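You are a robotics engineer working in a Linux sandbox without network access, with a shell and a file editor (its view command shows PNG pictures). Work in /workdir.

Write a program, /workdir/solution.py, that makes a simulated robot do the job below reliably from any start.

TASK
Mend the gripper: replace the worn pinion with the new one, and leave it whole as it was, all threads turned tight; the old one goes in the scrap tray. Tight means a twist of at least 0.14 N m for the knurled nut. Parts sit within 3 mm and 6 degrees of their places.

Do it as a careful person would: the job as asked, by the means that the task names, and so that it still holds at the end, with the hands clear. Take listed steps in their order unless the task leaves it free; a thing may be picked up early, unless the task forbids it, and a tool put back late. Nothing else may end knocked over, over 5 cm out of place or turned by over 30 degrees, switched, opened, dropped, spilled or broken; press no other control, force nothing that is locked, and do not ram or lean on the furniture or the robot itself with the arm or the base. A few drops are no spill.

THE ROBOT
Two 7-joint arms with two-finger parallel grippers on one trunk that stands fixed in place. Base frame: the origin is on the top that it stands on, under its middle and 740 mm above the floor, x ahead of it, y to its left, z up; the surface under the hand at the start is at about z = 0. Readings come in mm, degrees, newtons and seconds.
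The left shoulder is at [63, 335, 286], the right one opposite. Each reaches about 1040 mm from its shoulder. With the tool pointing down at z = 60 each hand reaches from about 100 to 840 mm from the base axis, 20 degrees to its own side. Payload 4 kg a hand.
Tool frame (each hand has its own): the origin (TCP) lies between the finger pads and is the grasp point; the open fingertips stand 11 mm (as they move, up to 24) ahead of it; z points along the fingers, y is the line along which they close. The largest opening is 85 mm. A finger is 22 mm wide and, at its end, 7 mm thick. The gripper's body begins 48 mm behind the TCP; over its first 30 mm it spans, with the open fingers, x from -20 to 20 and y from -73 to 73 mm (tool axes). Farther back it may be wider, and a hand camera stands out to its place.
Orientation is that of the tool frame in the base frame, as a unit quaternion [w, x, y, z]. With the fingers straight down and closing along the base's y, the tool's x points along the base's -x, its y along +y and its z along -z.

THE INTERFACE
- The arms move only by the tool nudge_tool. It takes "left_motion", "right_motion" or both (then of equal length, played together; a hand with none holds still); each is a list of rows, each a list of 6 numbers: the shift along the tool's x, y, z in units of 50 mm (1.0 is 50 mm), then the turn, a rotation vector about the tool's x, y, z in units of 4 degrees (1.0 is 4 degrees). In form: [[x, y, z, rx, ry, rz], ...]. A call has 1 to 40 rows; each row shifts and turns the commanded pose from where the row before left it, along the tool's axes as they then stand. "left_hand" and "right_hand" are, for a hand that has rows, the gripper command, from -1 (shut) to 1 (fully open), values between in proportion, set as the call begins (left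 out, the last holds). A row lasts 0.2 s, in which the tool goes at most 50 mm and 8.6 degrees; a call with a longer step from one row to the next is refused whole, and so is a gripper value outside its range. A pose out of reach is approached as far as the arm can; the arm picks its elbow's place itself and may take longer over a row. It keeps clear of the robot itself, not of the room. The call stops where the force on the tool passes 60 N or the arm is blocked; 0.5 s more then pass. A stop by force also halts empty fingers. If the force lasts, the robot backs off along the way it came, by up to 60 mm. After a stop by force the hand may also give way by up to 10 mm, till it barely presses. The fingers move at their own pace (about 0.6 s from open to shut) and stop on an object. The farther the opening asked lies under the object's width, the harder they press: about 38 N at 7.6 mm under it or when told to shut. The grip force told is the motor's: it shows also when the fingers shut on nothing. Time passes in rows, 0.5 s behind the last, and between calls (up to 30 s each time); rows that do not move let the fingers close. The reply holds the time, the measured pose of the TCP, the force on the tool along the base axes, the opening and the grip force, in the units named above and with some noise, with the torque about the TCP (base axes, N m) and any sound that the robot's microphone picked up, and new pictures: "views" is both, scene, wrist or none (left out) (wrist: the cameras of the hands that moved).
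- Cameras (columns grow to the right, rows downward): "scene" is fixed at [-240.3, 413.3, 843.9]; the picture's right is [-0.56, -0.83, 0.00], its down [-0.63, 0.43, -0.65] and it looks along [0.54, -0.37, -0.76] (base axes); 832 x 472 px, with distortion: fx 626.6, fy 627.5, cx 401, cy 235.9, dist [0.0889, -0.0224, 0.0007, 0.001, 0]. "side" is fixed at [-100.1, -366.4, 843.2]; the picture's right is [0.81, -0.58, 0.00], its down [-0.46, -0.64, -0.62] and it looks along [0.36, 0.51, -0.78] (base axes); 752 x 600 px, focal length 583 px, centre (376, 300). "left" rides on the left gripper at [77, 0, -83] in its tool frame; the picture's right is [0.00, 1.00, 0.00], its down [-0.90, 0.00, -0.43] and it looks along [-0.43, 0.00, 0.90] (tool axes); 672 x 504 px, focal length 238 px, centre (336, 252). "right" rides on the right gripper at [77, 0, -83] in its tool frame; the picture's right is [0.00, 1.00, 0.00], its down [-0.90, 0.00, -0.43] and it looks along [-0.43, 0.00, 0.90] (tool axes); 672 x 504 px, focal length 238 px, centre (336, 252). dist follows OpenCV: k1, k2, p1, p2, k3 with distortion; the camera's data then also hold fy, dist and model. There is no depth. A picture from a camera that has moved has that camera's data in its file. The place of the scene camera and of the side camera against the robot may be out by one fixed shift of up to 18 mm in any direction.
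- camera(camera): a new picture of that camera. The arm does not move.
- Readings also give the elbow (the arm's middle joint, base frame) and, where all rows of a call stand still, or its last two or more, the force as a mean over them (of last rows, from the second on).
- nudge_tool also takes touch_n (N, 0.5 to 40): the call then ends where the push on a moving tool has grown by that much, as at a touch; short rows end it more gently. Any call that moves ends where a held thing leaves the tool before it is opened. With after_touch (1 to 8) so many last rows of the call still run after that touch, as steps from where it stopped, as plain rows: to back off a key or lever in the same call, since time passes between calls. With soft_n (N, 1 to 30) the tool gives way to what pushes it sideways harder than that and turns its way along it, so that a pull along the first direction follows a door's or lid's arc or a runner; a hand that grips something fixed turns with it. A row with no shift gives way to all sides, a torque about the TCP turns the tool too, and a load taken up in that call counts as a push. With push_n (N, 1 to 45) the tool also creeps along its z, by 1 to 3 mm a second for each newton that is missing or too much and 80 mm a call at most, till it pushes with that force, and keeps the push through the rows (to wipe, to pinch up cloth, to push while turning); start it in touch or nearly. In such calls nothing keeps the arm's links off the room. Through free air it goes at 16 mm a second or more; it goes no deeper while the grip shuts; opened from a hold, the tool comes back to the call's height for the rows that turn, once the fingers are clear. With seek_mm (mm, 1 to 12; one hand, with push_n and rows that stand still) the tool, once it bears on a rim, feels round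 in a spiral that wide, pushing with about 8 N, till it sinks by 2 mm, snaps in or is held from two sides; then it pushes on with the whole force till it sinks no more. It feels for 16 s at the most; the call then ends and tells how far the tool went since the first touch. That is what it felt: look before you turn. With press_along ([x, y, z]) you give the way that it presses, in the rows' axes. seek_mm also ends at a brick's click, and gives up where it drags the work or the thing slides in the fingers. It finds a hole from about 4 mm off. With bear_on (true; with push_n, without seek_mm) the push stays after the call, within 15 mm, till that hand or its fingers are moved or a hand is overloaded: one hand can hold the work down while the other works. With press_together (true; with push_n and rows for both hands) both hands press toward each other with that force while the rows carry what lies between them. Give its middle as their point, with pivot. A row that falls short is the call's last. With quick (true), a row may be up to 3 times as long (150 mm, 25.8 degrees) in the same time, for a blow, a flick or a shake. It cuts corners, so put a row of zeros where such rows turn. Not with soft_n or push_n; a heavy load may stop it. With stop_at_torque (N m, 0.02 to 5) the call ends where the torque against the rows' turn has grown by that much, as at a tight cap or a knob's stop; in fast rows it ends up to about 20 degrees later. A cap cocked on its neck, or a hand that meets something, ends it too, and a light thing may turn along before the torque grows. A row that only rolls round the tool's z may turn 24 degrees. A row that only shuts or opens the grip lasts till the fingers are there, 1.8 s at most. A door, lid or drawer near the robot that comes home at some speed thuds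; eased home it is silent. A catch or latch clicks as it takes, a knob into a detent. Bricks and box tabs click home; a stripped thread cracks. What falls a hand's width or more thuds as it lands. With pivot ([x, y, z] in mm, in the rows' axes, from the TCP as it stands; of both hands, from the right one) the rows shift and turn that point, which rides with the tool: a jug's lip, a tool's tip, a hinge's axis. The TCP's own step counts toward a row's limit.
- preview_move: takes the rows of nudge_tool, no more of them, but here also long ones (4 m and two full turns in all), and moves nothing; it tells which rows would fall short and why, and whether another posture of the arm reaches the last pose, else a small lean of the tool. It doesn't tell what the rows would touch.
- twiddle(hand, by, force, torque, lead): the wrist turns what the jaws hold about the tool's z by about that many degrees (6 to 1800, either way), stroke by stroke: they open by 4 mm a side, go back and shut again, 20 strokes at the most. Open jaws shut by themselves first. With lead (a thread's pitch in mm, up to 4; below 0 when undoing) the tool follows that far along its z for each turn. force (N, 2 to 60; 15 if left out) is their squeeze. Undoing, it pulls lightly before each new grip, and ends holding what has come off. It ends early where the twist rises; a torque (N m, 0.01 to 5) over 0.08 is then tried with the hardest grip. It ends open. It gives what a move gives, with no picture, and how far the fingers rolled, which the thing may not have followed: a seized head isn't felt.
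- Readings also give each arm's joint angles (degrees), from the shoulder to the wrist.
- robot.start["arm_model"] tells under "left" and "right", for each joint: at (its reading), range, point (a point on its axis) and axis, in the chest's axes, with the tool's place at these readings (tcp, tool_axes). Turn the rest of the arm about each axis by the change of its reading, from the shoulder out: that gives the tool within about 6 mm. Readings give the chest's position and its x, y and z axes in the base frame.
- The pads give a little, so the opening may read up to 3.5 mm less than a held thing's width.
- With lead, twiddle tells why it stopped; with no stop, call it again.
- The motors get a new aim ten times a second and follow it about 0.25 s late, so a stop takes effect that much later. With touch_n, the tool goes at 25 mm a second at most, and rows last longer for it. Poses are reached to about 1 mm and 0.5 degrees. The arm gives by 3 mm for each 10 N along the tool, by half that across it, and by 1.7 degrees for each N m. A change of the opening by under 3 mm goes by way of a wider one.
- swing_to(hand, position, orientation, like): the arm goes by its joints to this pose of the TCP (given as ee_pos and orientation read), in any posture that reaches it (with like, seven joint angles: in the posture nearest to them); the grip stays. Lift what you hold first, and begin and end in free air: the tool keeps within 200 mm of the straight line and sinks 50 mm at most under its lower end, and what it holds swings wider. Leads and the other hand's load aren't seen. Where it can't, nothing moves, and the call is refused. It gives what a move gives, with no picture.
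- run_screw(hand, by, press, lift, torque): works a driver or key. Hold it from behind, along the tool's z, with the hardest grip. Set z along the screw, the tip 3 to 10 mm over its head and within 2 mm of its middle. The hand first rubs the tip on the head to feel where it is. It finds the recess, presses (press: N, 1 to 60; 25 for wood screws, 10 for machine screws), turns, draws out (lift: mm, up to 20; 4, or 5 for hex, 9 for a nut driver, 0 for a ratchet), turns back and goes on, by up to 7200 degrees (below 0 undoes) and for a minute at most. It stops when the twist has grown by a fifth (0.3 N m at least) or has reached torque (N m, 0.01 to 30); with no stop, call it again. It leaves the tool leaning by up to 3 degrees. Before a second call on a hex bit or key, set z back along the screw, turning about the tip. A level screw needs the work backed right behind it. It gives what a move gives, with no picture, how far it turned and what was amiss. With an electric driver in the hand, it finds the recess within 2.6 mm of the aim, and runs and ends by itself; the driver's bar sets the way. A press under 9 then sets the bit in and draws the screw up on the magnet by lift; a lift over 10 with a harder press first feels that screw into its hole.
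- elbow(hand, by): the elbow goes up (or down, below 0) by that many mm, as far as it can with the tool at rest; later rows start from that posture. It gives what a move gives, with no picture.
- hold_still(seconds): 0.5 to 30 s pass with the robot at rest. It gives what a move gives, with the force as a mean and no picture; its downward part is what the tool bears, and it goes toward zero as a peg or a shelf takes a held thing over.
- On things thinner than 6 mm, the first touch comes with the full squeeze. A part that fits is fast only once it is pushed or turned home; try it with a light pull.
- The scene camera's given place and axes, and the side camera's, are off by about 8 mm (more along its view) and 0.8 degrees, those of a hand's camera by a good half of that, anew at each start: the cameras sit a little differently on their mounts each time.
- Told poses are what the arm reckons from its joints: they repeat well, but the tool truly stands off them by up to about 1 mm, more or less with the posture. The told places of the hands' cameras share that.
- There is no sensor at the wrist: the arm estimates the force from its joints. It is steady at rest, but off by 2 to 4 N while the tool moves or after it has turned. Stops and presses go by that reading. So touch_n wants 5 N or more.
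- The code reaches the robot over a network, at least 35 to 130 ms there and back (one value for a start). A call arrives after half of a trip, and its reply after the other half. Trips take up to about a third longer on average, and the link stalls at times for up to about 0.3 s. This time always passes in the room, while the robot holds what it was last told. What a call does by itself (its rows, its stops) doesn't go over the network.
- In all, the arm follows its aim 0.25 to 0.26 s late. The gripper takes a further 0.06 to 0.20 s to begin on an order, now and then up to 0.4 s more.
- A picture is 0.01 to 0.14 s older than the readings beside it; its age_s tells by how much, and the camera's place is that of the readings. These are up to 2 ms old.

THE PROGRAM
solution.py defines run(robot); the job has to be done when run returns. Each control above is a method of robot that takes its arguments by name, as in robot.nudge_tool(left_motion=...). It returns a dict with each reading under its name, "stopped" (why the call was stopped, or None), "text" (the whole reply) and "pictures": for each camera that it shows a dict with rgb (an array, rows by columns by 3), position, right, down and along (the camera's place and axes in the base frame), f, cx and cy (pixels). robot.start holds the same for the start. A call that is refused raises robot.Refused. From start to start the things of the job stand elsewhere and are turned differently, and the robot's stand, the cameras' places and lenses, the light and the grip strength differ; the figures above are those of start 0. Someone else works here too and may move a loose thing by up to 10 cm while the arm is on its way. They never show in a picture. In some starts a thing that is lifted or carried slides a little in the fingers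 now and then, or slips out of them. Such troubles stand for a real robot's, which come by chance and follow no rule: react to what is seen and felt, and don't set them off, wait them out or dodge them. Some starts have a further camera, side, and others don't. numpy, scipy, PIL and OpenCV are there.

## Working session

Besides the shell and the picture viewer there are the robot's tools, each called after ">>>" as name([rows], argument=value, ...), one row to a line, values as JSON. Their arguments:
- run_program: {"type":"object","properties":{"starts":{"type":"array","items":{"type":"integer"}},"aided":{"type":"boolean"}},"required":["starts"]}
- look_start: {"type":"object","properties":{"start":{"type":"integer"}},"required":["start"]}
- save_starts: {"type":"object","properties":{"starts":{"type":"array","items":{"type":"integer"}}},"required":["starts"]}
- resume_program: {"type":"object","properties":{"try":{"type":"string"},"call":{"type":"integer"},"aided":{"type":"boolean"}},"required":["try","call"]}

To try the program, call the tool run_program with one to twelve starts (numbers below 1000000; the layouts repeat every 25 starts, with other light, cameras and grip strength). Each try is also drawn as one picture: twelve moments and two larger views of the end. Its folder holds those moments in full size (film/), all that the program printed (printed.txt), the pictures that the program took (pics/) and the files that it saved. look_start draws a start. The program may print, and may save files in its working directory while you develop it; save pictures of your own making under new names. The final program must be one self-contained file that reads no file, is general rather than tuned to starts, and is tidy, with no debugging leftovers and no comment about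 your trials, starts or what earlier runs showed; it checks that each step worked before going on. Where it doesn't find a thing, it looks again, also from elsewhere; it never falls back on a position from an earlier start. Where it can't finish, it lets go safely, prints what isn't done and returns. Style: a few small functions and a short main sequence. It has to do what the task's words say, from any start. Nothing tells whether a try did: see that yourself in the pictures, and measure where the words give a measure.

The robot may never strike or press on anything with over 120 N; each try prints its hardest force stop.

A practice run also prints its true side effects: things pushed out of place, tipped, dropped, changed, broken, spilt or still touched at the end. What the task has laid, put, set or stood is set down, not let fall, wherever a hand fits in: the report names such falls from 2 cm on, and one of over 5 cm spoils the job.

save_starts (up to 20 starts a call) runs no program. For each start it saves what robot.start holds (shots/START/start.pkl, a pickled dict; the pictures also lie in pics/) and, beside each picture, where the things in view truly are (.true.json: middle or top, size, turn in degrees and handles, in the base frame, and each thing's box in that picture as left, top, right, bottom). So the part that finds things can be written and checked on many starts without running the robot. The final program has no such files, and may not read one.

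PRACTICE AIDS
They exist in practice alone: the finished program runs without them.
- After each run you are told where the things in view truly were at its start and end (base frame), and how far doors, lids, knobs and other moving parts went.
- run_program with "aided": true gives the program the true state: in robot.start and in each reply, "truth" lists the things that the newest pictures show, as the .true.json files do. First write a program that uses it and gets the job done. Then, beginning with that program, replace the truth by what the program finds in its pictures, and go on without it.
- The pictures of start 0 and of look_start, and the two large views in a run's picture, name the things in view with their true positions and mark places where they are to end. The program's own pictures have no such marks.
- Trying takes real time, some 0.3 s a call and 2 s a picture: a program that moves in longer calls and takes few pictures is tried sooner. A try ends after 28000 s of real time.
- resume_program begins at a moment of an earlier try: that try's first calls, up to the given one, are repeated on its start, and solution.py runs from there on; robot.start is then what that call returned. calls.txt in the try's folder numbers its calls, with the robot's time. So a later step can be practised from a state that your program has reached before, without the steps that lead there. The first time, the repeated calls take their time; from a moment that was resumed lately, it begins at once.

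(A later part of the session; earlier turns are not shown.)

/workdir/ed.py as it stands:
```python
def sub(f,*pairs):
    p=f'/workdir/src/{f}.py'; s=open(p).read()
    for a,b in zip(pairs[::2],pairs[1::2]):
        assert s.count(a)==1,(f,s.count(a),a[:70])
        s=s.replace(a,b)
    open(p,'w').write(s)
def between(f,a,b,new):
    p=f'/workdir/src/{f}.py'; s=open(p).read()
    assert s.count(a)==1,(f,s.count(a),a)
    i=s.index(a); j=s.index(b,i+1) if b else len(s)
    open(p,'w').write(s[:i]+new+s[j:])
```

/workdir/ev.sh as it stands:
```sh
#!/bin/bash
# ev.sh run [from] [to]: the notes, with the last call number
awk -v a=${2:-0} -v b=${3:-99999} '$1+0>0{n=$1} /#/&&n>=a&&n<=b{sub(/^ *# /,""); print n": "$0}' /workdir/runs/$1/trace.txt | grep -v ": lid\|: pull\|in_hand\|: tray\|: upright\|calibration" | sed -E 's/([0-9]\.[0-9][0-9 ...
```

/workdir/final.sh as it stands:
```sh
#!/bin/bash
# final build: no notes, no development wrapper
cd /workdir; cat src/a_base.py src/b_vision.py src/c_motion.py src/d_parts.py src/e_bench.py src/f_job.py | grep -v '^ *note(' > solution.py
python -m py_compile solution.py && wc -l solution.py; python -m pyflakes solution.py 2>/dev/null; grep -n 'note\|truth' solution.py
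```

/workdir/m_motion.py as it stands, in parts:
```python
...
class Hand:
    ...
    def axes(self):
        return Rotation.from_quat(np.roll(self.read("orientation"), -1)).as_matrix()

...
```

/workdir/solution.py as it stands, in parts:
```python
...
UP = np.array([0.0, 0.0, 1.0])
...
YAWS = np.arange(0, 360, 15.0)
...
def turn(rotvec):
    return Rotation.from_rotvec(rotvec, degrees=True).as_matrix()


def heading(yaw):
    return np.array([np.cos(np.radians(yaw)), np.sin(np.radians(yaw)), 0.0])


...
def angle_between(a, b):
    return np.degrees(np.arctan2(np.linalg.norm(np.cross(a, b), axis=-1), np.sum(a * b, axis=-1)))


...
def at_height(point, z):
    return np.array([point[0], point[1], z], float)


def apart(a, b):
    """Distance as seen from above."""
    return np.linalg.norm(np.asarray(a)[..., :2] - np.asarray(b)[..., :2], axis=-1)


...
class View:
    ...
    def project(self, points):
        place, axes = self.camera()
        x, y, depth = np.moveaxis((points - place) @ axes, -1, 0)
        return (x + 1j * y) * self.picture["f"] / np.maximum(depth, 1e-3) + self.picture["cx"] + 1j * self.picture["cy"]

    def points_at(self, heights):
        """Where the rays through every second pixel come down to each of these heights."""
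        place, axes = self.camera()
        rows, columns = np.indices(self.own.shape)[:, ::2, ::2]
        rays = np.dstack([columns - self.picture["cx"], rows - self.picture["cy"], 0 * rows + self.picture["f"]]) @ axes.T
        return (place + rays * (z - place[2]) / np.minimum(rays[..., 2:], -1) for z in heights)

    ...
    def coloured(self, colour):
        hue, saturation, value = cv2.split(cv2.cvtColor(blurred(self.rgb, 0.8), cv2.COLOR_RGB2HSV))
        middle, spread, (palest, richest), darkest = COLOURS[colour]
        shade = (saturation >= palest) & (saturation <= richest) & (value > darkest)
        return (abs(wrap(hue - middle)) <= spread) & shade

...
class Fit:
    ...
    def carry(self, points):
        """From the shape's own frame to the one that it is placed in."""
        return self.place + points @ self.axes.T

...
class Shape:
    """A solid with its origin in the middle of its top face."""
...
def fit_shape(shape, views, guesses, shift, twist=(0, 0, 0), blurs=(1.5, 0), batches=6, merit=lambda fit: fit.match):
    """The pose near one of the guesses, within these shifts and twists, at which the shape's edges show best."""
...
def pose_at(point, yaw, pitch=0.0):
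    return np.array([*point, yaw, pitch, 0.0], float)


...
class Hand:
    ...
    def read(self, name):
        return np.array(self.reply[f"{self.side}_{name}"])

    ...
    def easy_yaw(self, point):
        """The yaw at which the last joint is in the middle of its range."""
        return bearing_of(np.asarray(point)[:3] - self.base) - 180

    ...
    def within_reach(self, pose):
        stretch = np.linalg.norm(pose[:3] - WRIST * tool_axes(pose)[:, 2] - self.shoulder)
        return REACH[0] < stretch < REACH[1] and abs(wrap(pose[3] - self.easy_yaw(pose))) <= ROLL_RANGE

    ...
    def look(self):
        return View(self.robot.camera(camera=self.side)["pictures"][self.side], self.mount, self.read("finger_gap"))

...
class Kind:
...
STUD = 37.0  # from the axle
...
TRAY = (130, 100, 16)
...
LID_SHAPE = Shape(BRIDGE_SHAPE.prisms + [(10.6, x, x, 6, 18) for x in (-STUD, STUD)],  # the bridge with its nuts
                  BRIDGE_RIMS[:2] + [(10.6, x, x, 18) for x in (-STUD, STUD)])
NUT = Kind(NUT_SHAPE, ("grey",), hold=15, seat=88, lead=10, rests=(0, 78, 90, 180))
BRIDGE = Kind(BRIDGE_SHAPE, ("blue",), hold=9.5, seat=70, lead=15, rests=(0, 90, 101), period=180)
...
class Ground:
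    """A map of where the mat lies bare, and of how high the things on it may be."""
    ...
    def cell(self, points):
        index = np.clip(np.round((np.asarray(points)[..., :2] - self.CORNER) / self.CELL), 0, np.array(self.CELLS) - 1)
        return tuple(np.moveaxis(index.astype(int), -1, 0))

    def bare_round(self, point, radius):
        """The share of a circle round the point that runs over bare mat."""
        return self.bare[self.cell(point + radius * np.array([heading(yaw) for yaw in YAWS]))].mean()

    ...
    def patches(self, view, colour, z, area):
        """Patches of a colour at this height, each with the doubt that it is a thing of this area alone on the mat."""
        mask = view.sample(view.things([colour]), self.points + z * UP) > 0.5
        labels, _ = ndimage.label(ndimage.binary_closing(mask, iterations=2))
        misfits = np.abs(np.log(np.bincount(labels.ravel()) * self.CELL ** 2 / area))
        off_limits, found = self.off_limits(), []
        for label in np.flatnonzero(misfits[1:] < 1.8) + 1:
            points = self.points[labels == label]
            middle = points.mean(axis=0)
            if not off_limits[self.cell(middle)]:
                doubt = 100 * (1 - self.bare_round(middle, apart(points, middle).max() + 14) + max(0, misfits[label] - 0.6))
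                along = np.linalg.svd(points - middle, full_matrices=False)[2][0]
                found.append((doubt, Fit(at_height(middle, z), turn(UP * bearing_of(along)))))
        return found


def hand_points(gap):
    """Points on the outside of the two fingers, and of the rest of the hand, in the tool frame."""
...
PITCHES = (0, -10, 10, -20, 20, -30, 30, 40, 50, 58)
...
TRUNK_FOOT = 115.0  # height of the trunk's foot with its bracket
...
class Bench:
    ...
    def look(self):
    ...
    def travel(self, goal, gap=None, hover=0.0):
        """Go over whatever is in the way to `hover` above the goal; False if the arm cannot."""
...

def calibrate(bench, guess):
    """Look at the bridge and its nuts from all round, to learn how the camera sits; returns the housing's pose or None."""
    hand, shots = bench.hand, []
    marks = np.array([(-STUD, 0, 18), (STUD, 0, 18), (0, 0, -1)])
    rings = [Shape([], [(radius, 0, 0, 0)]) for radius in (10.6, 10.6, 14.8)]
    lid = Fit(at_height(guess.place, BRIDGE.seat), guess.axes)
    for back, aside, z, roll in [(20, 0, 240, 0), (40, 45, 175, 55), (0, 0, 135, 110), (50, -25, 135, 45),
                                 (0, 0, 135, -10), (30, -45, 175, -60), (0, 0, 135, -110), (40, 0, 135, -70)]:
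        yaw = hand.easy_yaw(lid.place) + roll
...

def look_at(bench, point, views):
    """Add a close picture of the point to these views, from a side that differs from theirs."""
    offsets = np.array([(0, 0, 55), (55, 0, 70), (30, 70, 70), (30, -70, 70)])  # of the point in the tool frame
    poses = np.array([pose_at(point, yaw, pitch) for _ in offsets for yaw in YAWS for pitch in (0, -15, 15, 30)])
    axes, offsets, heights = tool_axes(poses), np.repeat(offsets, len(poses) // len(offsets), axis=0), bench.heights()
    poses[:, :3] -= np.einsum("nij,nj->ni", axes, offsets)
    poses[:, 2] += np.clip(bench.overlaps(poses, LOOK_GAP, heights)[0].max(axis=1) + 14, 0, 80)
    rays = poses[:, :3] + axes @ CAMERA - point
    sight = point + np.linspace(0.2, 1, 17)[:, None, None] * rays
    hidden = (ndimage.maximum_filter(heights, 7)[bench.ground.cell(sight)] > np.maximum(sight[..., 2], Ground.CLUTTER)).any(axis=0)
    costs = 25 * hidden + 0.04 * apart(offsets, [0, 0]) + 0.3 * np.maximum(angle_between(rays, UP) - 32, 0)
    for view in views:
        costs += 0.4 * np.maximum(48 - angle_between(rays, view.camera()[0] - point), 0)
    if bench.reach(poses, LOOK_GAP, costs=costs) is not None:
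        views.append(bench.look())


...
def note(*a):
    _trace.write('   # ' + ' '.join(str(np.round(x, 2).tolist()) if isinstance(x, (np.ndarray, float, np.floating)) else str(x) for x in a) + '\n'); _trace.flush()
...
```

>>> run_program(starts=[134,135,136,137,138,139,140,141,142,143,144,145], aided=true)

```text
start 134: the program ran to its end; ended at 1382 s after 677 calls; force stops 0; side effects: none; picture: runs/030_start134/film.png
truly, at the start (base frame, mm): gripper housing middle [166.0, 46.0, 34.0], turned -101.0 degrees; finger rack middle [158.0, 37.0, 52.0], turned -101.0 degrees; finger rack middle [174.0, 54.0, 52.0], turned 79.0 degrees; pinion middle [98.0, 229.0, 11.0], turned 16.0 degrees; bearing bridge middle [166.0, 46.0, 61.0], turned -101.0 degrees; knurled nut middle [130.0, 52.0, 73.0], turned -101.0 degrees; knurled nut middle [202.0, 39.0, 73.0], turned -101.0 degrees; worn pinion middle [166.0, 46.0, 37.0], turned -101.0 degrees; scrap tray top [200.0, -270.0, 4.0], turned 90.0 degrees; leaflet middle [468.0, -15.0, 133.0], turned -99.0 degrees; spares dish middle [200.0, 220.0, 8.0], turned -90.0 degrees; scrap tray middle [200.0, -270.0, 8.0], turned -90.0 degrees
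truly, at the end (base frame, mm): gripper housing middle [166.0, 45.0, 34.0], turned -101.0 degrees; finger rack middle [158.0, 36.0, 52.0], turned -100.0 degrees; finger rack middle [175.0, 54.0, 52.0], turned 80.0 degrees; pinion middle [167.0, 46.0, 37.0], turned 110.0 degrees; bearing bridge middle [166.0, 46.0, 61.0], turned -100.0 degrees; knurled nut middle [130.0, 52.0, 73.0], turned -159.0 degrees; knurled nut middle [203.0, 39.0, 73.0], turned -55.0 degrees; worn pinion middle [222.0, -263.0, 15.0], turned -128.0 degrees; scrap tray top [200.0, -270.0, 4.0], turned 90.0 degrees; scrap tray middle [200.0, -270.0, 8.0], turned -90.0 degrees; spares dish middle [200.0, 220.0, 8.0], turned -90.0 degrees
The bearing: it slipped out of the fingers.
The bearing: it slipped out of the fingers.
real 1921 sim 1382.0 calls 677 MB 213

start 135: the program ran to its end; ended at 912 s after 462 calls; force stops 0; side effects: none; picture: runs/030_start135/film.png
truly, at the start (base frame, mm): gripper housing middle [211.0, 74.0, 34.0], turned -108.0 degrees; finger rack middle [202.0, 66.0, 52.0], turned -108.0 degrees; finger rack middle [221.0, 81.0, 52.0], turned 72.0 degrees; pinion middle [116.0, 221.0, 11.0], turned -149.0 degrees; bearing bridge middle [211.0, 74.0, 61.0], turned -108.0 degrees; knurled nut middle [176.0, 85.0, 73.0], turned -108.0 degrees; knurled nut middle [247.0, 63.0, 73.0], turned -108.0 degrees; worn pinion middle [211.0, 74.0, 37.0], turned -108.0 degrees; scrap tray top [200.0, -170.0, 4.0], turned 90.0 degrees; leaflet middle [448.0, 11.0, 133.0], turned -103.0 degrees; spares dish middle [200.0, 320.0, 8.0], turned -90.0 degrees; scrap tray middle [200.0, -170.0, 8.0], turned -90.0 degrees
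truly, at the end (base frame, mm): gripper housing middle [211.0, 74.0, 34.0], turned -108.0 degrees; finger rack middle [202.0, 66.0, 52.0], turned -108.0 degrees; finger rack middle [221.0, 81.0, 52.0], turned 72.0 degrees; pinion middle [212.0, 74.0, 37.0], turned -168.0 degrees; bearing bridge middle [211.0, 74.0, 61.0], turned -107.0 degrees; knurled nut middle [176.0, 85.0, 73.0], turned 145.0 degrees; knurled nut middle [247.0, 63.0, 73.0], turned 146.0 degrees; worn pinion middle [214.0, -157.0, 15.0], turned -99.0 degrees; scrap tray top [200.0, -170.0, 4.0], turned 90.0 degrees; spares dish middle [200.0, 320.0, 8.0], turned -90.0 degrees
real 1241 sim 912.3 calls 462 MB 213

start 136: the program ran to its end; ended at 922 s after 485 calls; force stops 0; side effects: none; picture: runs/030_start136/film.png
truly, at the start (base frame, mm): gripper housing middle [198.0, -13.0, 34.0], turned -94.0 degrees; finger rack middle [190.0, -22.0, 52.0], turned -94.0 degrees; finger rack middle [205.0, -3.0, 52.0], turned 86.0 degrees; pinion middle [77.0, 57.0, 11.0], turned -145.0 degrees; bearing bridge middle [197.0, -13.0, 61.0], turned -94.0 degrees; knurled nut middle [161.0, -10.0, 73.0], turned -94.0 degrees; knurled nut middle [234.0, -16.0, 73.0], turned -94.0 degrees; worn pinion middle [197.0, -13.0, 37.0], turned -94.0 degrees; scrap tray top [200.0, -270.0, 4.0], turned 90.0 degrees; leaflet middle [382.0, -157.0, 133.0], turned -92.0 degrees; scrap tray middle [200.0, -270.0, 8.0], turned -90.0 degrees; spares dish middle [200.0, 220.0, 8.0], turned -90.0 degrees
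truly, at the end (base frame, mm): gripper housing middle [197.0, -13.0, 34.0], turned -94.0 degrees; finger rack middle [190.0, -23.0, 52.0], turned -94.0 degrees; finger rack middle [204.0, -4.0, 52.0], turned 86.0 degrees; pinion middle [197.0, -13.0, 37.0], turned 176.0 degrees; bearing bridge middle [197.0, -13.0, 61.0], turned -94.0 degrees; knurled nut middle [160.0, -11.0, 73.0], turned 164.0 degrees; knurled nut middle [234.0, -16.0, 73.0], turned 168.0 degrees; worn pinion middle [216.0, -266.0, 15.0], turned -70.0 degrees; scrap tray top [200.0, -270.0, 4.0], turned 90.0 degrees; leaflet middle [382.0, -157.0, 133.0], turned -92.0 degrees; scrap tray middle [200.0, -270.0, 8.0], turned -90.0 degrees; spares dish middle [200.0, 220.0, 8.0], turned -90.0 degrees
The new pinion: the fingers did not close on it.
real 1307 sim 921.9 calls 485 MB 213

start 137: the program ran to its end; ended at 906 s after 468 calls; force stops 0; side effects: none; picture: runs/030_start137/film.png
truly, at the start (base frame, mm): gripper housing middle [166.0, 21.0, 34.0], turned -60.0 degrees; finger rack middle [166.0, 9.0, 52.0], turned -60.0 degrees; finger rack middle [167.0, 33.0, 52.0], turned 120.0 degrees; pinion middle [130.0, 185.0, 15.0], turned 16.0 degrees; bearing bridge middle [166.0, 21.0, 61.0], turned -60.0 degrees; knurled nut middle [134.0, 2.0, 73.0], turned -60.0 degrees; knurled nut middle [199.0, 39.0, 73.0], turned -60.0 degrees; worn pinion middle [166.0, 21.0, 37.0], turned -60.0 degrees; scrap tray top [200.0, -270.0, 4.0], turned 90.0 degrees; leaflet middle [425.0, -24.0, 133.0], turned -81.0 degrees; scrap tray middle [200.0, -270.0, 8.0], turned -90.0 degrees; spares dish middle [153.0, 226.0, 8.0], turned -90.0 degrees
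truly, at the end (base frame, mm): gripper housing middle [167.0, 21.0, 34.0], turned -60.0 degrees; finger rack middle [166.0, 9.0, 52.0], turned -60.0 degrees; finger rack middle [167.0, 32.0, 52.0], turned 120.0 degrees; pinion middle [167.0, 20.0, 37.0], turned 0.0 degrees; bearing bridge middle [166.0, 21.0, 61.0], turned -60.0 degrees; knurled nut middle [135.0, 2.0, 73.0], turned -152.0 degrees; knurled nut middle [199.0, 39.0, 73.0], turned -165.0 degrees; worn pinion middle [222.0, -264.0, 15.0], turned -130.0 degrees; scrap tray top [200.0, -270.0, 4.0], turned 90.0 degrees; scrap tray middle [200.0, -270.0, 8.0], turned -90.0 degrees
The bearing: the fingers did not close on it.
real 1231 sim 905.8 calls 468 MB 214

start 138: the program ran to its end; ended at 911 s after 485 calls; force stops 0; side effects: none; picture: runs/030_start138/film.png
truly, at the start (base frame, mm): gripper housing middle [202.0, 81.0, 34.0], turned -98.0 degrees; finger rack middle [194.0, 72.0, 52.0], turned -98.0 degrees; finger rack middle [210.0, 90.0, 52.0], turned 82.0 degrees; pinion middle [65.0, 60.0, 11.0], turned 6.0 degrees; bearing bridge middle [202.0, 81.0, 61.0], turned -98.0 degrees; knurled nut middle [166.0, 86.0, 73.0], turned -98.0 degrees; knurled nut middle [239.0, 76.0, 73.0], turned -98.0 degrees; worn pinion middle [202.0, 81.0, 37.0], turned -98.0 degrees; scrap tray top [200.0, -170.0, 4.0], turned 90.0 degrees; leaflet middle [454.0, 85.0, 133.0], turned -98.0 degrees; spares dish middle [200.0, 320.0, 8.0], turned -90.0 degrees; scrap tray middle [200.0, -170.0, 8.0], turned -90.0 degrees
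truly, at the end (base frame, mm): gripper housing middle [202.0, 81.0, 34.0], turned -98.0 degrees; finger rack middle [194.0, 72.0, 52.0], turned -98.0 degrees; finger rack middle [210.0, 89.0, 52.0], turned 83.0 degrees; pinion middle [202.0, 81.0, 37.0], turned 22.0 degrees; bearing bridge middle [202.0, 81.0, 61.0], turned -98.0 degrees; knurled nut middle [165.0, 86.0, 73.0], turned 148.0 degrees; knurled nut middle [239.0, 76.0, 73.0], turned 170.0 degrees; worn pinion middle [214.0, -159.0, 15.0], turned -97.0 degrees; scrap tray top [200.0, -170.0, 4.0], turned 90.0 degrees; spares dish middle [200.0, 320.0, 8.0], turned -90.0 degrees
The bridge: it slipped out of the fingers.
real 1290 sim 911.1 calls 485 MB 213

start 139: the program ran to its end; ended at 850 s after 446 calls; force stops 0; side effects: none; picture: runs/030_start139/film.png
truly, at the start (base frame, mm): gripper housing middle [188.0, 32.0, 34.0], turned -85.0 degrees; finger rack middle [182.0, 22.0, 52.0], turned -85.0 degrees; finger rack middle [193.0, 43.0, 52.0], turned 95.0 degrees; pinion middle [72.0, 129.0, 11.0], turned -49.0 degrees; bearing bridge middle [187.0, 32.0, 61.0], turned -85.0 degrees; knurled nut middle [151.0, 29.0, 73.0], turned -85.0 degrees; knurled nut middle [224.0, 36.0, 73.0], turned -85.0 degrees; worn pinion middle [187.0, 32.0, 37.0], turned -85.0 degrees; scrap tray top [200.0, -170.0, 4.0], turned 90.0 degrees; leaflet middle [428.0, 109.0, 133.0], turned -96.0 degrees; scrap tray middle [200.0, -170.0, 8.0], turned -90.0 degrees; spares dish middle [200.0, 320.0, 8.0], turned -90.0 degrees
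truly, at the end (base frame, mm): gripper housing middle [188.0, 32.0, 34.0], turned -85.0 degrees; finger rack middle [182.0, 22.0, 52.0], turned -85.0 degrees; finger rack middle [194.0, 42.0, 52.0], turned 95.0 degrees; pinion middle [188.0, 33.0, 37.0], turned -86.0 degrees; bearing bridge middle [188.0, 33.0, 61.0], turned -85.0 degrees; knurled nut middle [151.0, 29.0, 73.0], turned -178.0 degrees; knurled nut middle [224.0, 35.0, 73.0], turned 178.0 degrees; worn pinion middle [213.0, -157.0, 15.0], turned -102.0 degrees; scrap tray top [200.0, -170.0, 4.0], turned 90.0 degrees; spares dish middle [200.0, 320.0, 8.0], turned -90.0 degrees
real 1134 sim 849.6 calls 446 MB 213

start 140: the program ran to its end; ended at 874 s after 441 calls; force stops 0; side effects: none; picture: runs/030_start140/film.png
truly, at the start (base frame, mm): gripper housing middle [136.0, 39.0, 34.0], turned -103.0 degrees; finger rack middle [127.0, 31.0, 52.0], turned -103.0 degrees; finger rack middle [144.0, 47.0, 52.0], turned 77.0 degrees; pinion middle [295.0, 101.0, 11.0], turned -74.0 degrees; bearing bridge middle [136.0, 39.0, 61.0], turned -103.0 degrees; knurled nut middle [100.0, 47.0, 73.0], turned -103.0 degrees; knurled nut middle [172.0, 31.0, 73.0], turned -103.0 degrees; worn pinion middle [136.0, 39.0, 37.0], turned -103.0 degrees; scrap tray top [200.0, -170.0, 4.0], turned 90.0 degrees; leaflet middle [465.0, 31.0, 133.0], turned -92.0 degrees; scrap tray middle [200.0, -170.0, 8.0], turned -90.0 degrees; spares dish middle [200.0, 320.0, 8.0], turned -90.0 degrees
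truly, at the end (base frame, mm): gripper housing middle [136.0, 39.0, 34.0], turned -103.0 degrees; finger rack middle [127.0, 30.0, 52.0], turned -103.0 degrees; finger rack middle [144.0, 47.0, 52.0], turned 77.0 degrees; pinion middle [136.0, 39.0, 37.0], turned -13.0 degrees; bearing bridge middle [135.0, 38.0, 61.0], turned -103.0 degrees; knurled nut middle [100.0, 47.0, 73.0], turned -161.0 degrees; knurled nut middle [172.0, 30.0, 73.0], turned 153.0 degrees; worn pinion middle [212.0, -157.0, 15.0], turned -172.0 degrees; scrap tray top [200.0, -170.0, 4.0], turned 90.0 degrees; spares dish middle [200.0, 320.0, 8.0], turned -90.0 degrees
real 1169 sim 874.0 calls 441 MB 213

start 141: the program ran to its end; ended at 927 s after 467 calls; force stops 0; side effects: none; picture: runs/030_start141/film.png
truly, at the start (base frame, mm): gripper housing middle [190.0, 61.0, 34.0], turned -99.0 degrees; finger rack middle [182.0, 53.0, 52.0], turned -99.0 degrees; finger rack middle [198.0, 70.0, 52.0], turned 81.0 degrees; pinion middle [324.0, 412.0, 11.0], turned 106.0 degrees; bearing bridge middle [190.0, 62.0, 61.0], turned -99.0 degrees; knurled nut middle [154.0, 67.0, 73.0], turned -99.0 degrees; knurled nut middle [227.0, 56.0, 73.0], turned -99.0 degrees; worn pinion middle [190.0, 62.0, 37.0], turned -99.0 degrees; scrap tray top [200.0, -170.0, 4.0], turned 90.0 degrees; leaflet middle [414.0, 122.0, 133.0], turned -97.0 degrees; scrap tray middle [200.0, -170.0, 8.0], turned -90.0 degrees; spares dish middle [200.0, 320.0, 8.0], turned -90.0 degrees
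truly, at the end (base frame, mm): gripper housing middle [190.0, 61.0, 34.0], turned -99.0 degrees; finger rack middle [182.0, 53.0, 52.0], turned -99.0 degrees; finger rack middle [198.0, 70.0, 52.0], turned 81.0 degrees; pinion middle [191.0, 62.0, 37.0], turned 80.0 degrees; bearing bridge middle [190.0, 61.0, 61.0], turned -99.0 degrees; knurled nut middle [154.0, 67.0, 73.0], turned 159.0 degrees; knurled nut middle [227.0, 56.0, 73.0], turned 154.0 degrees; worn pinion middle [215.0, -158.0, 15.0], turned -99.0 degrees; scrap tray top [200.0, -170.0, 4.0], turned 90.0 degrees; spares dish middle [200.0, 320.0, 8.0], turned -90.0 degrees; leaflet middle [414.0, 122.0, 133.0], turned -97.0 degrees
real 1219 sim 927.2 calls 467 MB 213

start 142: the program ran to its end; ended at 845 s after 439 calls; force stops 0; side effects: none; picture: runs/030_start142/film.png
truly, at the start (base frame, mm): gripper housing middle [206.0, 100.0, 34.0], turned -74.0 degrees; finger rack middle [202.0, 88.0, 52.0], turned -74.0 degrees; finger rack middle [209.0, 111.0, 52.0], turned 106.0 degrees; pinion middle [69.0, 103.0, 11.0], turned 67.0 degrees; bearing bridge middle [206.0, 100.0, 61.0], turned -74.0 degrees; knurled nut middle [170.0, 90.0, 73.0], turned -74.0 degrees; knurled nut middle [241.0, 110.0, 73.0], turned -74.0 degrees; worn pinion middle [206.0, 100.0, 37.0], turned -74.0 degrees; scrap tray top [200.0, -170.0, 4.0], turned 90.0 degrees; leaflet middle [450.0, 149.0, 133.0], turned -85.0 degrees; scrap tray middle [200.0, -170.0, 8.0], turned -90.0 degrees
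truly, at the end (base frame, mm): gripper housing middle [206.0, 100.0, 34.0], turned -74.0 degrees; finger rack middle [202.0, 89.0, 52.0], turned -75.0 degrees; finger rack middle [210.0, 111.0, 52.0], turned 106.0 degrees; pinion middle [206.0, 100.0, 37.0], turned 46.0 degrees; bearing bridge middle [206.0, 99.0, 61.0], turned -74.0 degrees; knurled nut middle [170.0, 90.0, 73.0], turned -176.0 degrees; knurled nut middle [242.0, 110.0, 73.0], turned -179.0 degrees; worn pinion middle [214.0, -156.0, 15.0], turned -99.0 degrees; scrap tray top [200.0, -170.0, 4.0], turned 90.0 degrees; spares dish middle [200.0, 320.0, 8.0], turned -90.0 degrees; leaflet middle [450.0, 149.0, 133.0], turned -85.0 degrees
real 1176 sim 845.0 calls 439 MB 213

start 143: the program ran to its end; ended at 886 s after 454 calls; force stops 0; side effects: none; picture: runs/030_start143/film.png
truly, at the start (base frame, mm): gripper housing middle [165.0, 85.0, 34.0], turned -64.0 degrees; finger rack middle [163.0, 74.0, 52.0], turned -64.0 degrees; finger rack middle [166.0, 97.0, 52.0], turned 116.0 degrees; pinion middle [320.0, 418.0, 11.0], turned 36.0 degrees; bearing bridge middle [165.0, 85.0, 61.0], turned -64.0 degrees; knurled nut middle [132.0, 69.0, 73.0], turned -64.0 degrees; knurled nut middle [198.0, 102.0, 73.0], turned -64.0 degrees; scrap tray top [200.0, -170.0, 4.0], turned 90.0 degrees; leaflet middle [385.0, 53.0, 133.0], turned -95.0 degrees; scrap tray middle [200.0, -170.0, 8.0], turned -90.0 degrees; spares dish middle [200.0, 320.0, 8.0], turned -90.0 degrees
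truly, at the end (base frame, mm): gripper housing middle [165.0, 85.0, 34.0], turned -64.0 degrees; finger rack middle [164.0, 74.0, 52.0], turned -64.0 degrees; finger rack middle [167.0, 97.0, 52.0], turned 116.0 degrees; pinion middle [165.0, 86.0, 37.0], turned 57.0 degrees; bearing bridge middle [165.0, 85.0, 61.0], turned -64.0 degrees; knurled nut middle [132.0, 69.0, 73.0], turned -164.0 degrees; knurled nut middle [198.0, 102.0, 73.0], turned -162.0 degrees; worn pinion middle [214.0, -156.0, 15.0], turned -83.0 degrees; scrap tray top [200.0, -170.0, 4.0], turned 90.0 degrees; spares dish middle [200.0, 320.0, 8.0], turned -90.0 degrees
real 1183 sim 886.2 calls 454 MB 213

start 144: the program ran to its end; ended at 853 s after 450 calls; force stops 0; side effects: none; picture: runs/030_start144/film.png
truly, at the start (base frame, mm): gripper housing middle [135.0, 70.0, 34.0], turned -96.0 degrees; finger rack middle [127.0, 61.0, 52.0], turned -96.0 degrees; finger rack middle [142.0, 80.0, 52.0], turned 84.0 degrees; pinion middle [252.0, 95.0, 11.0], turned 50.0 degrees; bearing bridge middle [135.0, 70.0, 61.0], turned -96.0 degrees; knurled nut middle [98.0, 74.0, 73.0], turned -96.0 degrees; knurled nut middle [172.0, 67.0, 73.0], turned -96.0 degrees; worn pinion middle [135.0, 70.0, 37.0], turned -96.0 degrees; scrap tray top [200.0, -170.0, 4.0], turned 90.0 degrees; leaflet middle [444.0, 155.0, 133.0], turned -80.0 degrees; scrap tray middle [200.0, -170.0, 8.0], turned -90.0 degrees; spares dish middle [200.0, 320.0, 8.0], turned -90.0 degrees
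truly, at the end (base frame, mm): gripper housing middle [135.0, 70.0, 34.0], turned -96.0 degrees; finger rack middle [127.0, 61.0, 52.0], turned -96.0 degrees; finger rack middle [142.0, 79.0, 52.0], turned 84.0 degrees; pinion middle [135.0, 70.0, 37.0], turned 24.0 degrees; bearing bridge middle [135.0, 71.0, 61.0], turned -95.0 degrees; knurled nut middle [98.0, 74.0, 73.0], turned -171.0 degrees; knurled nut middle [172.0, 66.0, 73.0], turned 163.0 degrees; worn pinion middle [212.0, -157.0, 15.0], turned -100.0 degrees; scrap tray top [200.0, -170.0, 4.0], turned 90.0 degrees; spares dish middle [200.0, 320.0, 8.0], turned -90.0 degrees; leaflet middle [444.0, 155.0, 133.0], turned -80.0 degrees
real 1153 sim 853.3 calls 450 MB 213

start 145: the program ran to its end; ended at 935 s after 479 calls; force stops 0; side effects: none; picture: runs/030_start145/film.png
truly, at the start (base frame, mm): gripper housing middle [210.0, 37.0, 34.0], turned -104.0 degrees; finger rack middle [201.0, 29.0, 52.0], turned -104.0 degrees; finger rack middle [218.0, 45.0, 52.0], turned 76.0 degrees; pinion middle [73.0, 236.0, 11.0], turned 144.0 degrees; bearing bridge middle [210.0, 37.0, 61.0], turned -104.0 degrees; knurled nut middle [174.0, 46.0, 73.0], turned -104.0 degrees; knurled nut middle [246.0, 28.0, 73.0], turned -104.0 degrees; worn pinion middle [210.0, 37.0, 37.0], turned -104.0 degrees; scrap tray top [200.0, -170.0, 4.0], turned 90.0 degrees; leaflet middle [447.0, 83.0, 133.0], turned -97.0 degrees; scrap tray middle [200.0, -170.0, 8.0], turned -90.0 degrees; spares dish middle [200.0, 320.0, 8.0], turned -90.0 degrees
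truly, at the end (base frame, mm): gripper housing middle [210.0, 37.0, 34.0], turned -104.0 degrees; finger rack middle [201.0, 28.0, 52.0], turned -104.0 degrees; finger rack middle [219.0, 45.0, 52.0], turned 76.0 degrees; pinion middle [210.0, 37.0, 37.0], turned 47.0 degrees; bearing bridge middle [210.0, 37.0, 61.0], turned -104.0 degrees; knurled nut middle [174.0, 45.0, 73.0], turned 144.0 degrees; knurled nut middle [246.0, 28.0, 73.0], turned 150.0 degrees; worn pinion middle [215.0, -156.0, 15.0], turned -99.0 degrees; scrap tray top [200.0, -170.0, 4.0], turned 90.0 degrees; spares dish middle [200.0, 320.0, 8.0], turned -90.0 degrees
The new pinion: the fingers did not close on it.
real 1282 sim 934.5 calls 479 MB 214
```

```bash
cd /workdir && for s in 136 137 145; do n=$(./ev.sh 030_start$s | grep MISHAP | head -1 | cut -d: -f1); W=140 ./ev.sh 030_start$s $((n-8)) $((n+40)) | grep 'locate\|MISHAP' | head -4; done; grep twidd runs/030_start134/trace.txt | cut -c1-330; W=150 ./ev.sh 030_start134 | grep -A3 'MISHAP' | grep -v 'fallen\|blob' ; W=150 ./ev.sh 030_start134 | grep -c guess;  W=150 ./ev.sh 030_start134 | tail -5; cat runs/030_start134/printed.txt | tail -12 | cut -c1-250
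```

```text
253: locate new pinion [76.67,56.94,22.0] [76.87,56.7,21.94] 4.89 0.0 (np.float64(0.43),0.0) TRUE [77.0,57.0,11.0] yaw -145.0 tilt 0
258: MISHAP new pinion the fingers did not close on it
268: locate new pinion [76.87,56.7,22.0] [76.87,56.7,22.0] 5.67 0.0 None TRUE [6.0,86.0,11.0] yaw -143.0 tilt 0
275: locate new pinion [8.58,83.64,22.0] [5.86,85.62,20.68] -25.4 0.0 (np.float64(0.53),0.0) TRUE [6.0,86.0,11.0] yaw -143.0 tilt 0
280: locate bearing [274.0,-148.0,7.0] [273.95,-147.33,7.88] 14.89 0.0 (np.float64(0.56),0.0) TRUE [274.0,-147.0,4.0] yaw -74.0 tilt 0
286: MISHAP bearing the fingers did not close on it
296: locate bearing [273.95,-147.33,7.0] [273.95,-147.33,7.0] 14.89 0.0 None TRUE [309.0,-111.0,4.0] yaw -73.0 tilt 0
304: locate bearing [311.07,-112.03,7.0] [309.19,-111.26,6.73] -93.05 0.0 (np.float64(0.52),0.0) TRUE [309.0,-111.0,4.0] yaw -73.0 tilt 0
260: locate new pinion [73.31,235.5,22.0] [73.32,235.55,22.71] -5.67 0.0 (np.float64(0.64),0.0) TRUE [73.0,236.0,11.0] yaw 144.0 tilt 0
268: MISHAP new pinion the fingers did not close on it
281: locate new pinion [73.32,235.55,22.0] [73.32,235.55,22.0] -5.57 0.0 None TRUE [-9.0,210.0,11.0] yaw 124.0 tilt 0
291: locate new pinion [-5.81,211.05,22.0] [-8.95,210.27,21.86] 18.79 0.0 (np.float64(0.57),0.0) TRUE [-9.0,210.0,11.0] yaw 124.0 tilt 0
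526 twidd r0 {'by': 900,'lead': 1.0,'torque': 0.27} t989.9 [129.6,52.8,96.4] [154.1,0.5,0.1] F[-1.3,-0.6,-0.4] Mz-0.09 g31.7/0.0 J[86,28,8,115,-6,38,-100] STOP the twist at the wrist rose to the torque asked for !fingers rolled: 316.0  !strokes: 4
671 twidd r0 {'by': 900,'lead': 1.0,'torque': 0.27} t1374.0 [202.7,39.1,96.1] [167.4,0.3,0.2] F[-0.3,0.9,-0.7] Mz0.05 g32.0/0.1 J[74,29,7,113,-5,38,-76] STOP the twist at the wrist rose to the torque asked for !fingers rolled: 315.0  !strokes: 4
308: MISHAP bearing it slipped out of the fingers
317: locate bearing [166.23,45.99,58.0] [166.23,45.99,58.0] -10.45 0.0 None TRUE [209.0,76.0,36.0] yaw -80.0 tilt 35
317: guess bearing [211.85,69.9,52.0] 65.97
--
390: MISHAP bearing it slipped out of the fingers
399: locate bearing [166.23,45.99,58.0] [166.23,45.99,58.0] -10.45 0.0 None TRUE [258.0,100.0,4.0] yaw -29.0 tilt 180
399: guess bearing [257.45,101.06,7.0] 42.62
407: locate bearing [257.45,101.06,7.0] [257.89,100.97,6.79] -45.57 0.0 (np.float64(0.5),0.0) TRUE [258.0,100.0,4.0] yaw -29.0 tilt 180
5
608: set_down second nut [270.0,24.0,0.0] -0.25
611: seen_at second nut [270.0,24.0,30.0] [1.67,-2.66,0.0] 0.88 TRUE [271.0,22.0,15.0] yaw -60.0 tilt 0
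620: locate second nut [270.0,24.0,30.0] [271.33,22.14,29.43] 14.76 0.0 (np.float64(0.78),0.0) TRUE [271.0,22.0,15.0] yaw -60.0 tilt 0
633: slide_on second nut [202.59,39.21,101.2,-111.11,0.0,0.0] 0.4
674: seen_at second nut [202.61,39.28,88.0] [0.31,-0.44,0.0] 0.76 TRUE [203.0,39.0,73.0] yaw -55.0 tilt 0
The bearing: it slipped out of the fingers.
The bearing: it slipped out of the fingers.
real 1921 sim 1382.0 calls 677 MB 213
```

```bash
cd /workdir && ./final.sh; awk 'length>120{print FILENAME":"FNR": "length": "$0}' src/[a-f]_*.py | grep -v 'note(' | cut -c1-200; python - <<'E'
import ast,re
s=open('/workdir/solution.py').read(); t=ast.parse(s)
names=[]
for n in ast.walk(t):
    if isinstance(n,(ast.FunctionDef,ast.ClassDef)): names.append(n.name)
for n in t.body:
    if isinstance(n,ast.Assign):
        for x in n.targets: names+=[y.id for y in ast.walk(x) if isinstance(y,ast.Name)]
    if isinstance(n,(ast.Import,ast.ImportFrom)): names+=[a.asname or a.name for a in n.names]
print('unused',[n for n in set(names) if len(re.findall(r'\b'+n+r'\b',s))<2])
print(sorted(((n.end_lineno-n.lineno+1,n.name) for n in ast.walk(t) if isinstance(n,ast.FunctionDef)),reverse=True)[:8])
E
```

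```text
1428 solution.py
src/b_vision.py:54: 122:         rays = np.dstack([columns - self.picture["cx"], rows - self.picture["cy"], 0 * rows + self.picture["f"]]) @ axes.T
src/b_vision.py:77: 128:         return np.any([self.coloured(colour) & ~(self.backdrop & (colour == "grey")) for colour in colours], axis=0) & ~self.own
src/c_motion.py:126: 130:         arm, top = (np.cross(line, np.cross(vector, line)) / (line @ line) for vector in (self.read("elbow") - self.shoulder, UP))
src/d_parts.py:14: 124:     slant: float = 60.0  # of the hand against the studs: the fingers pass studs and jaws, and do not twist it as they close
src/d_parts.py:43: 122: BRIDGE_RIMS = [(14.8, 0, 0, -1), (17, -30, 30, -12), (17, -30, 30, -18), (3.6, -STUD, -STUD, -12), (3.6, STUD, STUD, -12)]
src/d_parts.py:127: 124:         self.points = np.dstack([np.indices(self.CELLS).transpose(1, 2, 0) * self.CELL + self.CORNER, np.zeros(self.CELLS)])
src/d_parts.py:173: 124:                 doubt = 100 * (1 - self.bare_round(middle, apart(points, middle).max() + 14) + max(0, misfits[label] - 0.6))
src/d_parts.py:185: 126:     body = [45 * heading(angle) - back * UP for angle in range(0, 360, 30) for back in (75, 92, 110, 130, 160, 200, 250, 310)]
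src/e_bench.py:41: 122:         hits = [fixed[self.ground.cell(points)] > points[..., 2] for points in view.points_at(np.r_[1:120:8, 120:240:20])]
src/e_bench.py:83: 121:         return np.where((found >= TRUNK_FOOT) & (points[..., 2] < 45) & (abs(apart(points, [0, 0]) - 74) < 20), 0, found)
src/e_bench.py:93: 123:         """The hand's pose or, if the robot itself is in the way above it, a free pose beside it from which it can rise."""
src/e_bench.py:163: 121:         poses = np.array([pose_at(at_height(point, max(point[2], 45)), yaw, pitch) for yaw in YAWS for pitch in PITCHES])
src/e_bench.py:165: 128:         leans = {hand: min([abs(pose[4]) for pose in self.ranked(hand, poses, 30)], default=99) for hand in self.hands.values()}
src/e_bench.py:217: 123:     """Look at the bridge and its nuts from all round, to learn how the camera sits; returns the housing's pose or None."""
src/e_bench.py:263: 131:     hidden = (ndimage.maximum_filter(heights, 7)[bench.ground.cell(sight)] > np.maximum(sight[..., 2], Ground.CLUTTER)).any(axis=0)
src/e_bench.py:277: 122:         missed = sum(apart(fit.place, old.place) < 6 and fit.axes[:, 2] @ old.axes[:, 2] > 0.9 for old, _ in piece.misses)
src/e_bench.py:404: 132:             for doubt, patch in sorted(bench.ground.patches(view, "red", TRAY[2] / 2, TRAY[0] * TRAY[1]), key=lambda pair: pair[0]):
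src/f_job.py:236: 123:     """Lower the piece in the hand on to its axle or stud, to `short` above its seat; returns how far it stays off that."""
unused ['run']
[(34, 'calibrate'), (28, 'measure'), (22, 'slide_on'), (22, 'run'), (21, 'fit_shape'), (20, 'travel'), (20, 'guesses_for'), (20, 'fit_fallen')]
```

```bash
cd /workdir && cat > e29.py <<'E'
from ed import *
sub('b_vision','''        rays = np.dstack([columns - self.picture["cx"], rows - self.picture["cy"], 0 * rows + self.picture["f"]]) @ axes.T
''','''        focal = np.full(rows.shape, self.picture["f"])
        rays = np.dstack([columns - self.picture["cx"], rows - self.picture["cy"], focal]) @ axes.T
''','''        return np.any([self.coloured(colour) & ~(self.backdrop & (colour == "grey")) for colour in colours], axis=0) & ~self.own
''','''        masks = [self.coloured(colour) & ~(self.backdrop & (colour == "grey")) for colour in colours]
        return np.any(masks, axis=0) & ~self.own
''')
sub('c_motion','''        arm, top = (np.cross(line, np.cross(vector, line)) / (line @ line) for vector in (self.read("elbow") - self.shoulder, UP))
''','''        arm = self.read("elbow") - self.shoulder
        arm, top = (np.cross(line, np.cross(vector, line)) / (line @ line) for vector in (arm, UP))
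''')
sub('d_parts','''  # of the hand against the studs: the fingers pass studs and jaws, and do not twist it as they close''',
'''  # of the hand against the studs, at which the fingers pass studs and jaws and grip it true''',
'''BRIDGE_RIMS = [(14.8, 0, 0, -1), (17, -30, 30, -12), (17, -30, 30, -18), (3.6, -STUD, -STUD, -12), (3.6, STUD, STUD, -12)]''',
'''BRIDGE_RIMS = [(14.8, 0, 0, -1), (17, -30, 30, -12), (17, -30, 30, -18), *((3.6, x, x, -12) for x in (-STUD, STUD))]''',
'''        self.points = np.dstack([np.indices(self.CELLS).transpose(1, 2, 0) * self.CELL + self.CORNER, np.zeros(self.CELLS)])
''','''        grid = np.dstack(np.indices(self.CELLS)) * self.CELL + self.CORNER
        self.points = np.dstack([grid, np.zeros(self.CELLS)])
''','''                doubt = 100 * (1 - self.bare_round(middle, apart(points, middle).max() + 14) + max(0, misfits[label] - 0.6))
''','''                alone = self.bare_round(middle, apart(points, middle).max() + 14)
                doubt = 100 * (1 - alone + max(0, misfits[label] - 0.6))
''','''    body = [45 * heading(angle) - back * UP for angle in range(0, 360, 30) for back in (75, 92, 110, 130, 160, 200, 250, 310)]
''','''    body = [45 * heading(angle) - back * UP for angle in range(0, 360, 30)
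            for back in (75, 92, 110, 130, 160, 200, 250, 310)]
''','''        return found


def hand_points''','''        return sorted(found, key=lambda pair: pair[0])


def hand_points''')
sub('e_bench','''        hits = [fixed[self.ground.cell(points)] > points[..., 2] for points in view.points_at(np.r_[1:120:8, 120:240:20])]
''','''        levels = view.points_at(np.r_[1:120:8, 120:240:20])
        hits = [fixed[self.ground.cell(points)] > points[..., 2] for points in levels]
''','''        return np.where((found >= TRUNK_FOOT) & (points[..., 2] < 45) & (abs(apart(points, [0, 0]) - 74) < 20), 0, found)
''','''        under_bracket = (points[..., 2] < 45) & (abs(apart(points, [0, 0]) - 74) < 20)
        return np.where((found >= TRUNK_FOOT) & under_bracket, 0, found)
''','''"""The hand's pose or, if the robot itself is in the way above it, a free pose beside it from which it can rise."""''',
'''"""The hand's pose or, if the robot itself is in the way above it, a free one nearby that it can rise from."""''',
'''        poses = np.array([pose_at(at_height(point, max(point[2], 45)), yaw, pitch) for yaw in YAWS for pitch in PITCHES])
''','''        point = at_height(point, max(point[2], 45))
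        poses = np.array([pose_at(point, yaw, pitch) for yaw in YAWS for pitch in PITCHES])
''','''default=99) for hand in self.hands.values()}''','''default=99)
                 for hand in self.hands.values()}''',
'''"""Look at the bridge and its nuts from all round, to learn how the camera sits; returns the housing's pose or None."""''',
'''"""Learn how the camera sits from pictures of the bridge with its nuts; returns the housing's pose or None."""''',
'''    hidden = (ndimage.maximum_filter(heights, 7)[bench.ground.cell(sight)] > np.maximum(sight[..., 2], Ground.CLUTTER)).any(axis=0)
''','''    beside = ndimage.maximum_filter(heights, 7)[bench.ground.cell(sight)]
    hidden = (beside > np.maximum(sight[..., 2], Ground.CLUTTER)).any(axis=0)
''','''        missed = sum(apart(fit.place, old.place) < 6 and fit.axes[:, 2] @ old.axes[:, 2] > 0.9 for old, _ in piece.misses)
''','''        missed = sum(apart(fit.place, old.place) < 6 and angle_between(fit.axes[:, 2], old.axes[:, 2]) < 25
                     for old, _ in piece.misses)
''','''sorted(bench.ground.patches(view, "red", TRAY[2] / 2, TRAY[0] * TRAY[1]), key=lambda pair: pair[0]):''',
'''bench.ground.patches(view, "red", TRAY[2] / 2, TRAY[0] * TRAY[1]):''')
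sub('f_job','''"""Lower the piece in the hand on to its axle or stud, to `short` above its seat; returns how far it stays off that."""''',
'''"""Lower the piece on to its axle or stud, to `short` above its seat; returns how far it stays off that."""''')
# calibrate in two parts
between('e_bench','def calibrate(bench, guess):','def look_at(','''def lid_shots(bench, lid):
    """Pictures of the bridge from all round, each with the pixels of LID_MARKS; also returns the bridge's pose."""
    hand, shots = bench.hand, []
    rings = [Shape([], [(radius, 0, 0, 0)]) for radius in (10.6, 10.6, 14.8)]
    for back, aside, z, roll in [(20, 0, 240, 0), (40, 45, 175, 55), (0, 0, 135, 110), (50, -25, 135, 45),
                                 (0, 0, 135, -10), (30, -45, 175, -60), (0, 0, 135, -110), (40, 0, 135, -70)]:
        yaw = hand.easy_yaw(lid.place) + roll
        pose = pose_at(at_height(lid.place, z) + turn(UP * yaw) @ [back, aside, 0], yaw)
        if not hand.within_reach(pose) or not bench.travel(pose, 85):
            continue
        view = hand.look()
        seen = fit_shape(LID_SHAPE, [view], [lid], (20, 20, 15), (0, 0, 7), blurs=(4, 1.5, 0))
        note("lid", seen.place, seen.yaw, seen.match)
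        if seen.match > 0.25:
            fits = [fit_shape(ring, [view], [Fit(mark, np.eye(3))], (1.5, 1.5, 0), blurs=(0,), batches=1)
                    for ring, mark in zip(rings, seen.carry(LID_MARKS))]
            shots.append((view, view.project(np.array([fit.place for fit in fits]))))
            lid = Fit(at_height(seen.place, BRIDGE.seat), seen.axes) if len(shots) == 1 else lid
        elif not shots:
            break
    return shots, lid


def calibrate(bench, guess):
    """Learn how the camera sits from pictures of the bridge with its nuts; returns the housing's pose or None."""
    mount = bench.hand.mount
    shots, lid = lid_shots(bench, Fit(at_height(guess.place, BRIDGE.seat), guess.axes))

    def errors(unknown):
        mount[:] = unknown[:6]
        points = Fit(at_height(unknown[6:8], BRIDGE.seat), turn(UP * unknown[8])).carry(LID_MARKS)
        misses = np.concatenate([view.project(points) - pixels for view, pixels in shots])
        return np.r_[misses.real, misses.imag, unknown[:3] / 20, unknown[3:6] / 2]

    if len(shots) >= 4:
        best = optimize.least_squares(errors, np.r_[np.zeros(6), lid.place[:2], lid.yaw], loss="soft_l1", f_scale=0.5).x
        note("calibration", best, np.median(np.abs(errors(best))), np.abs(errors(best)).max())
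        if np.median(np.abs(errors(best))) < 0.7:
            return Fit(at_height(best[6:8], 0), turn(UP * best[8]))
    mount[:] = 0
    return None


''')
sub('d_parts','''NUT = Kind(''','''LID_MARKS = np.array([(-STUD, 0, 18), (STUD, 0, 18), (0, 0, -1)])  # the tops of the nuts and of the hub
NUT = Kind(''')
E
python e29.py; ./final.sh; awk 'length>120{print FNR": "length}' solution.py; grep -h '# calibration' runs/030_*/trace.txt | awk '{print $(NF-1)}' | sort | tr '\n' ' '; for r in runs/030_*; do grep -c '# calibration' $r/trace.txt; done | tr '\n' ' '
```

```text
1446 solution.py
0.14 0.15 0.16 0.16 0.16 0.18 0.18 0.19 0.19 0.19 0.21 0.21 0.21 0.21 0.22 0.22 0.22 0.23 0.23 0.24 0.24 0.25 0.26 0.28 2 2 2 2 2 2 2 2 2 2 2 2 
```

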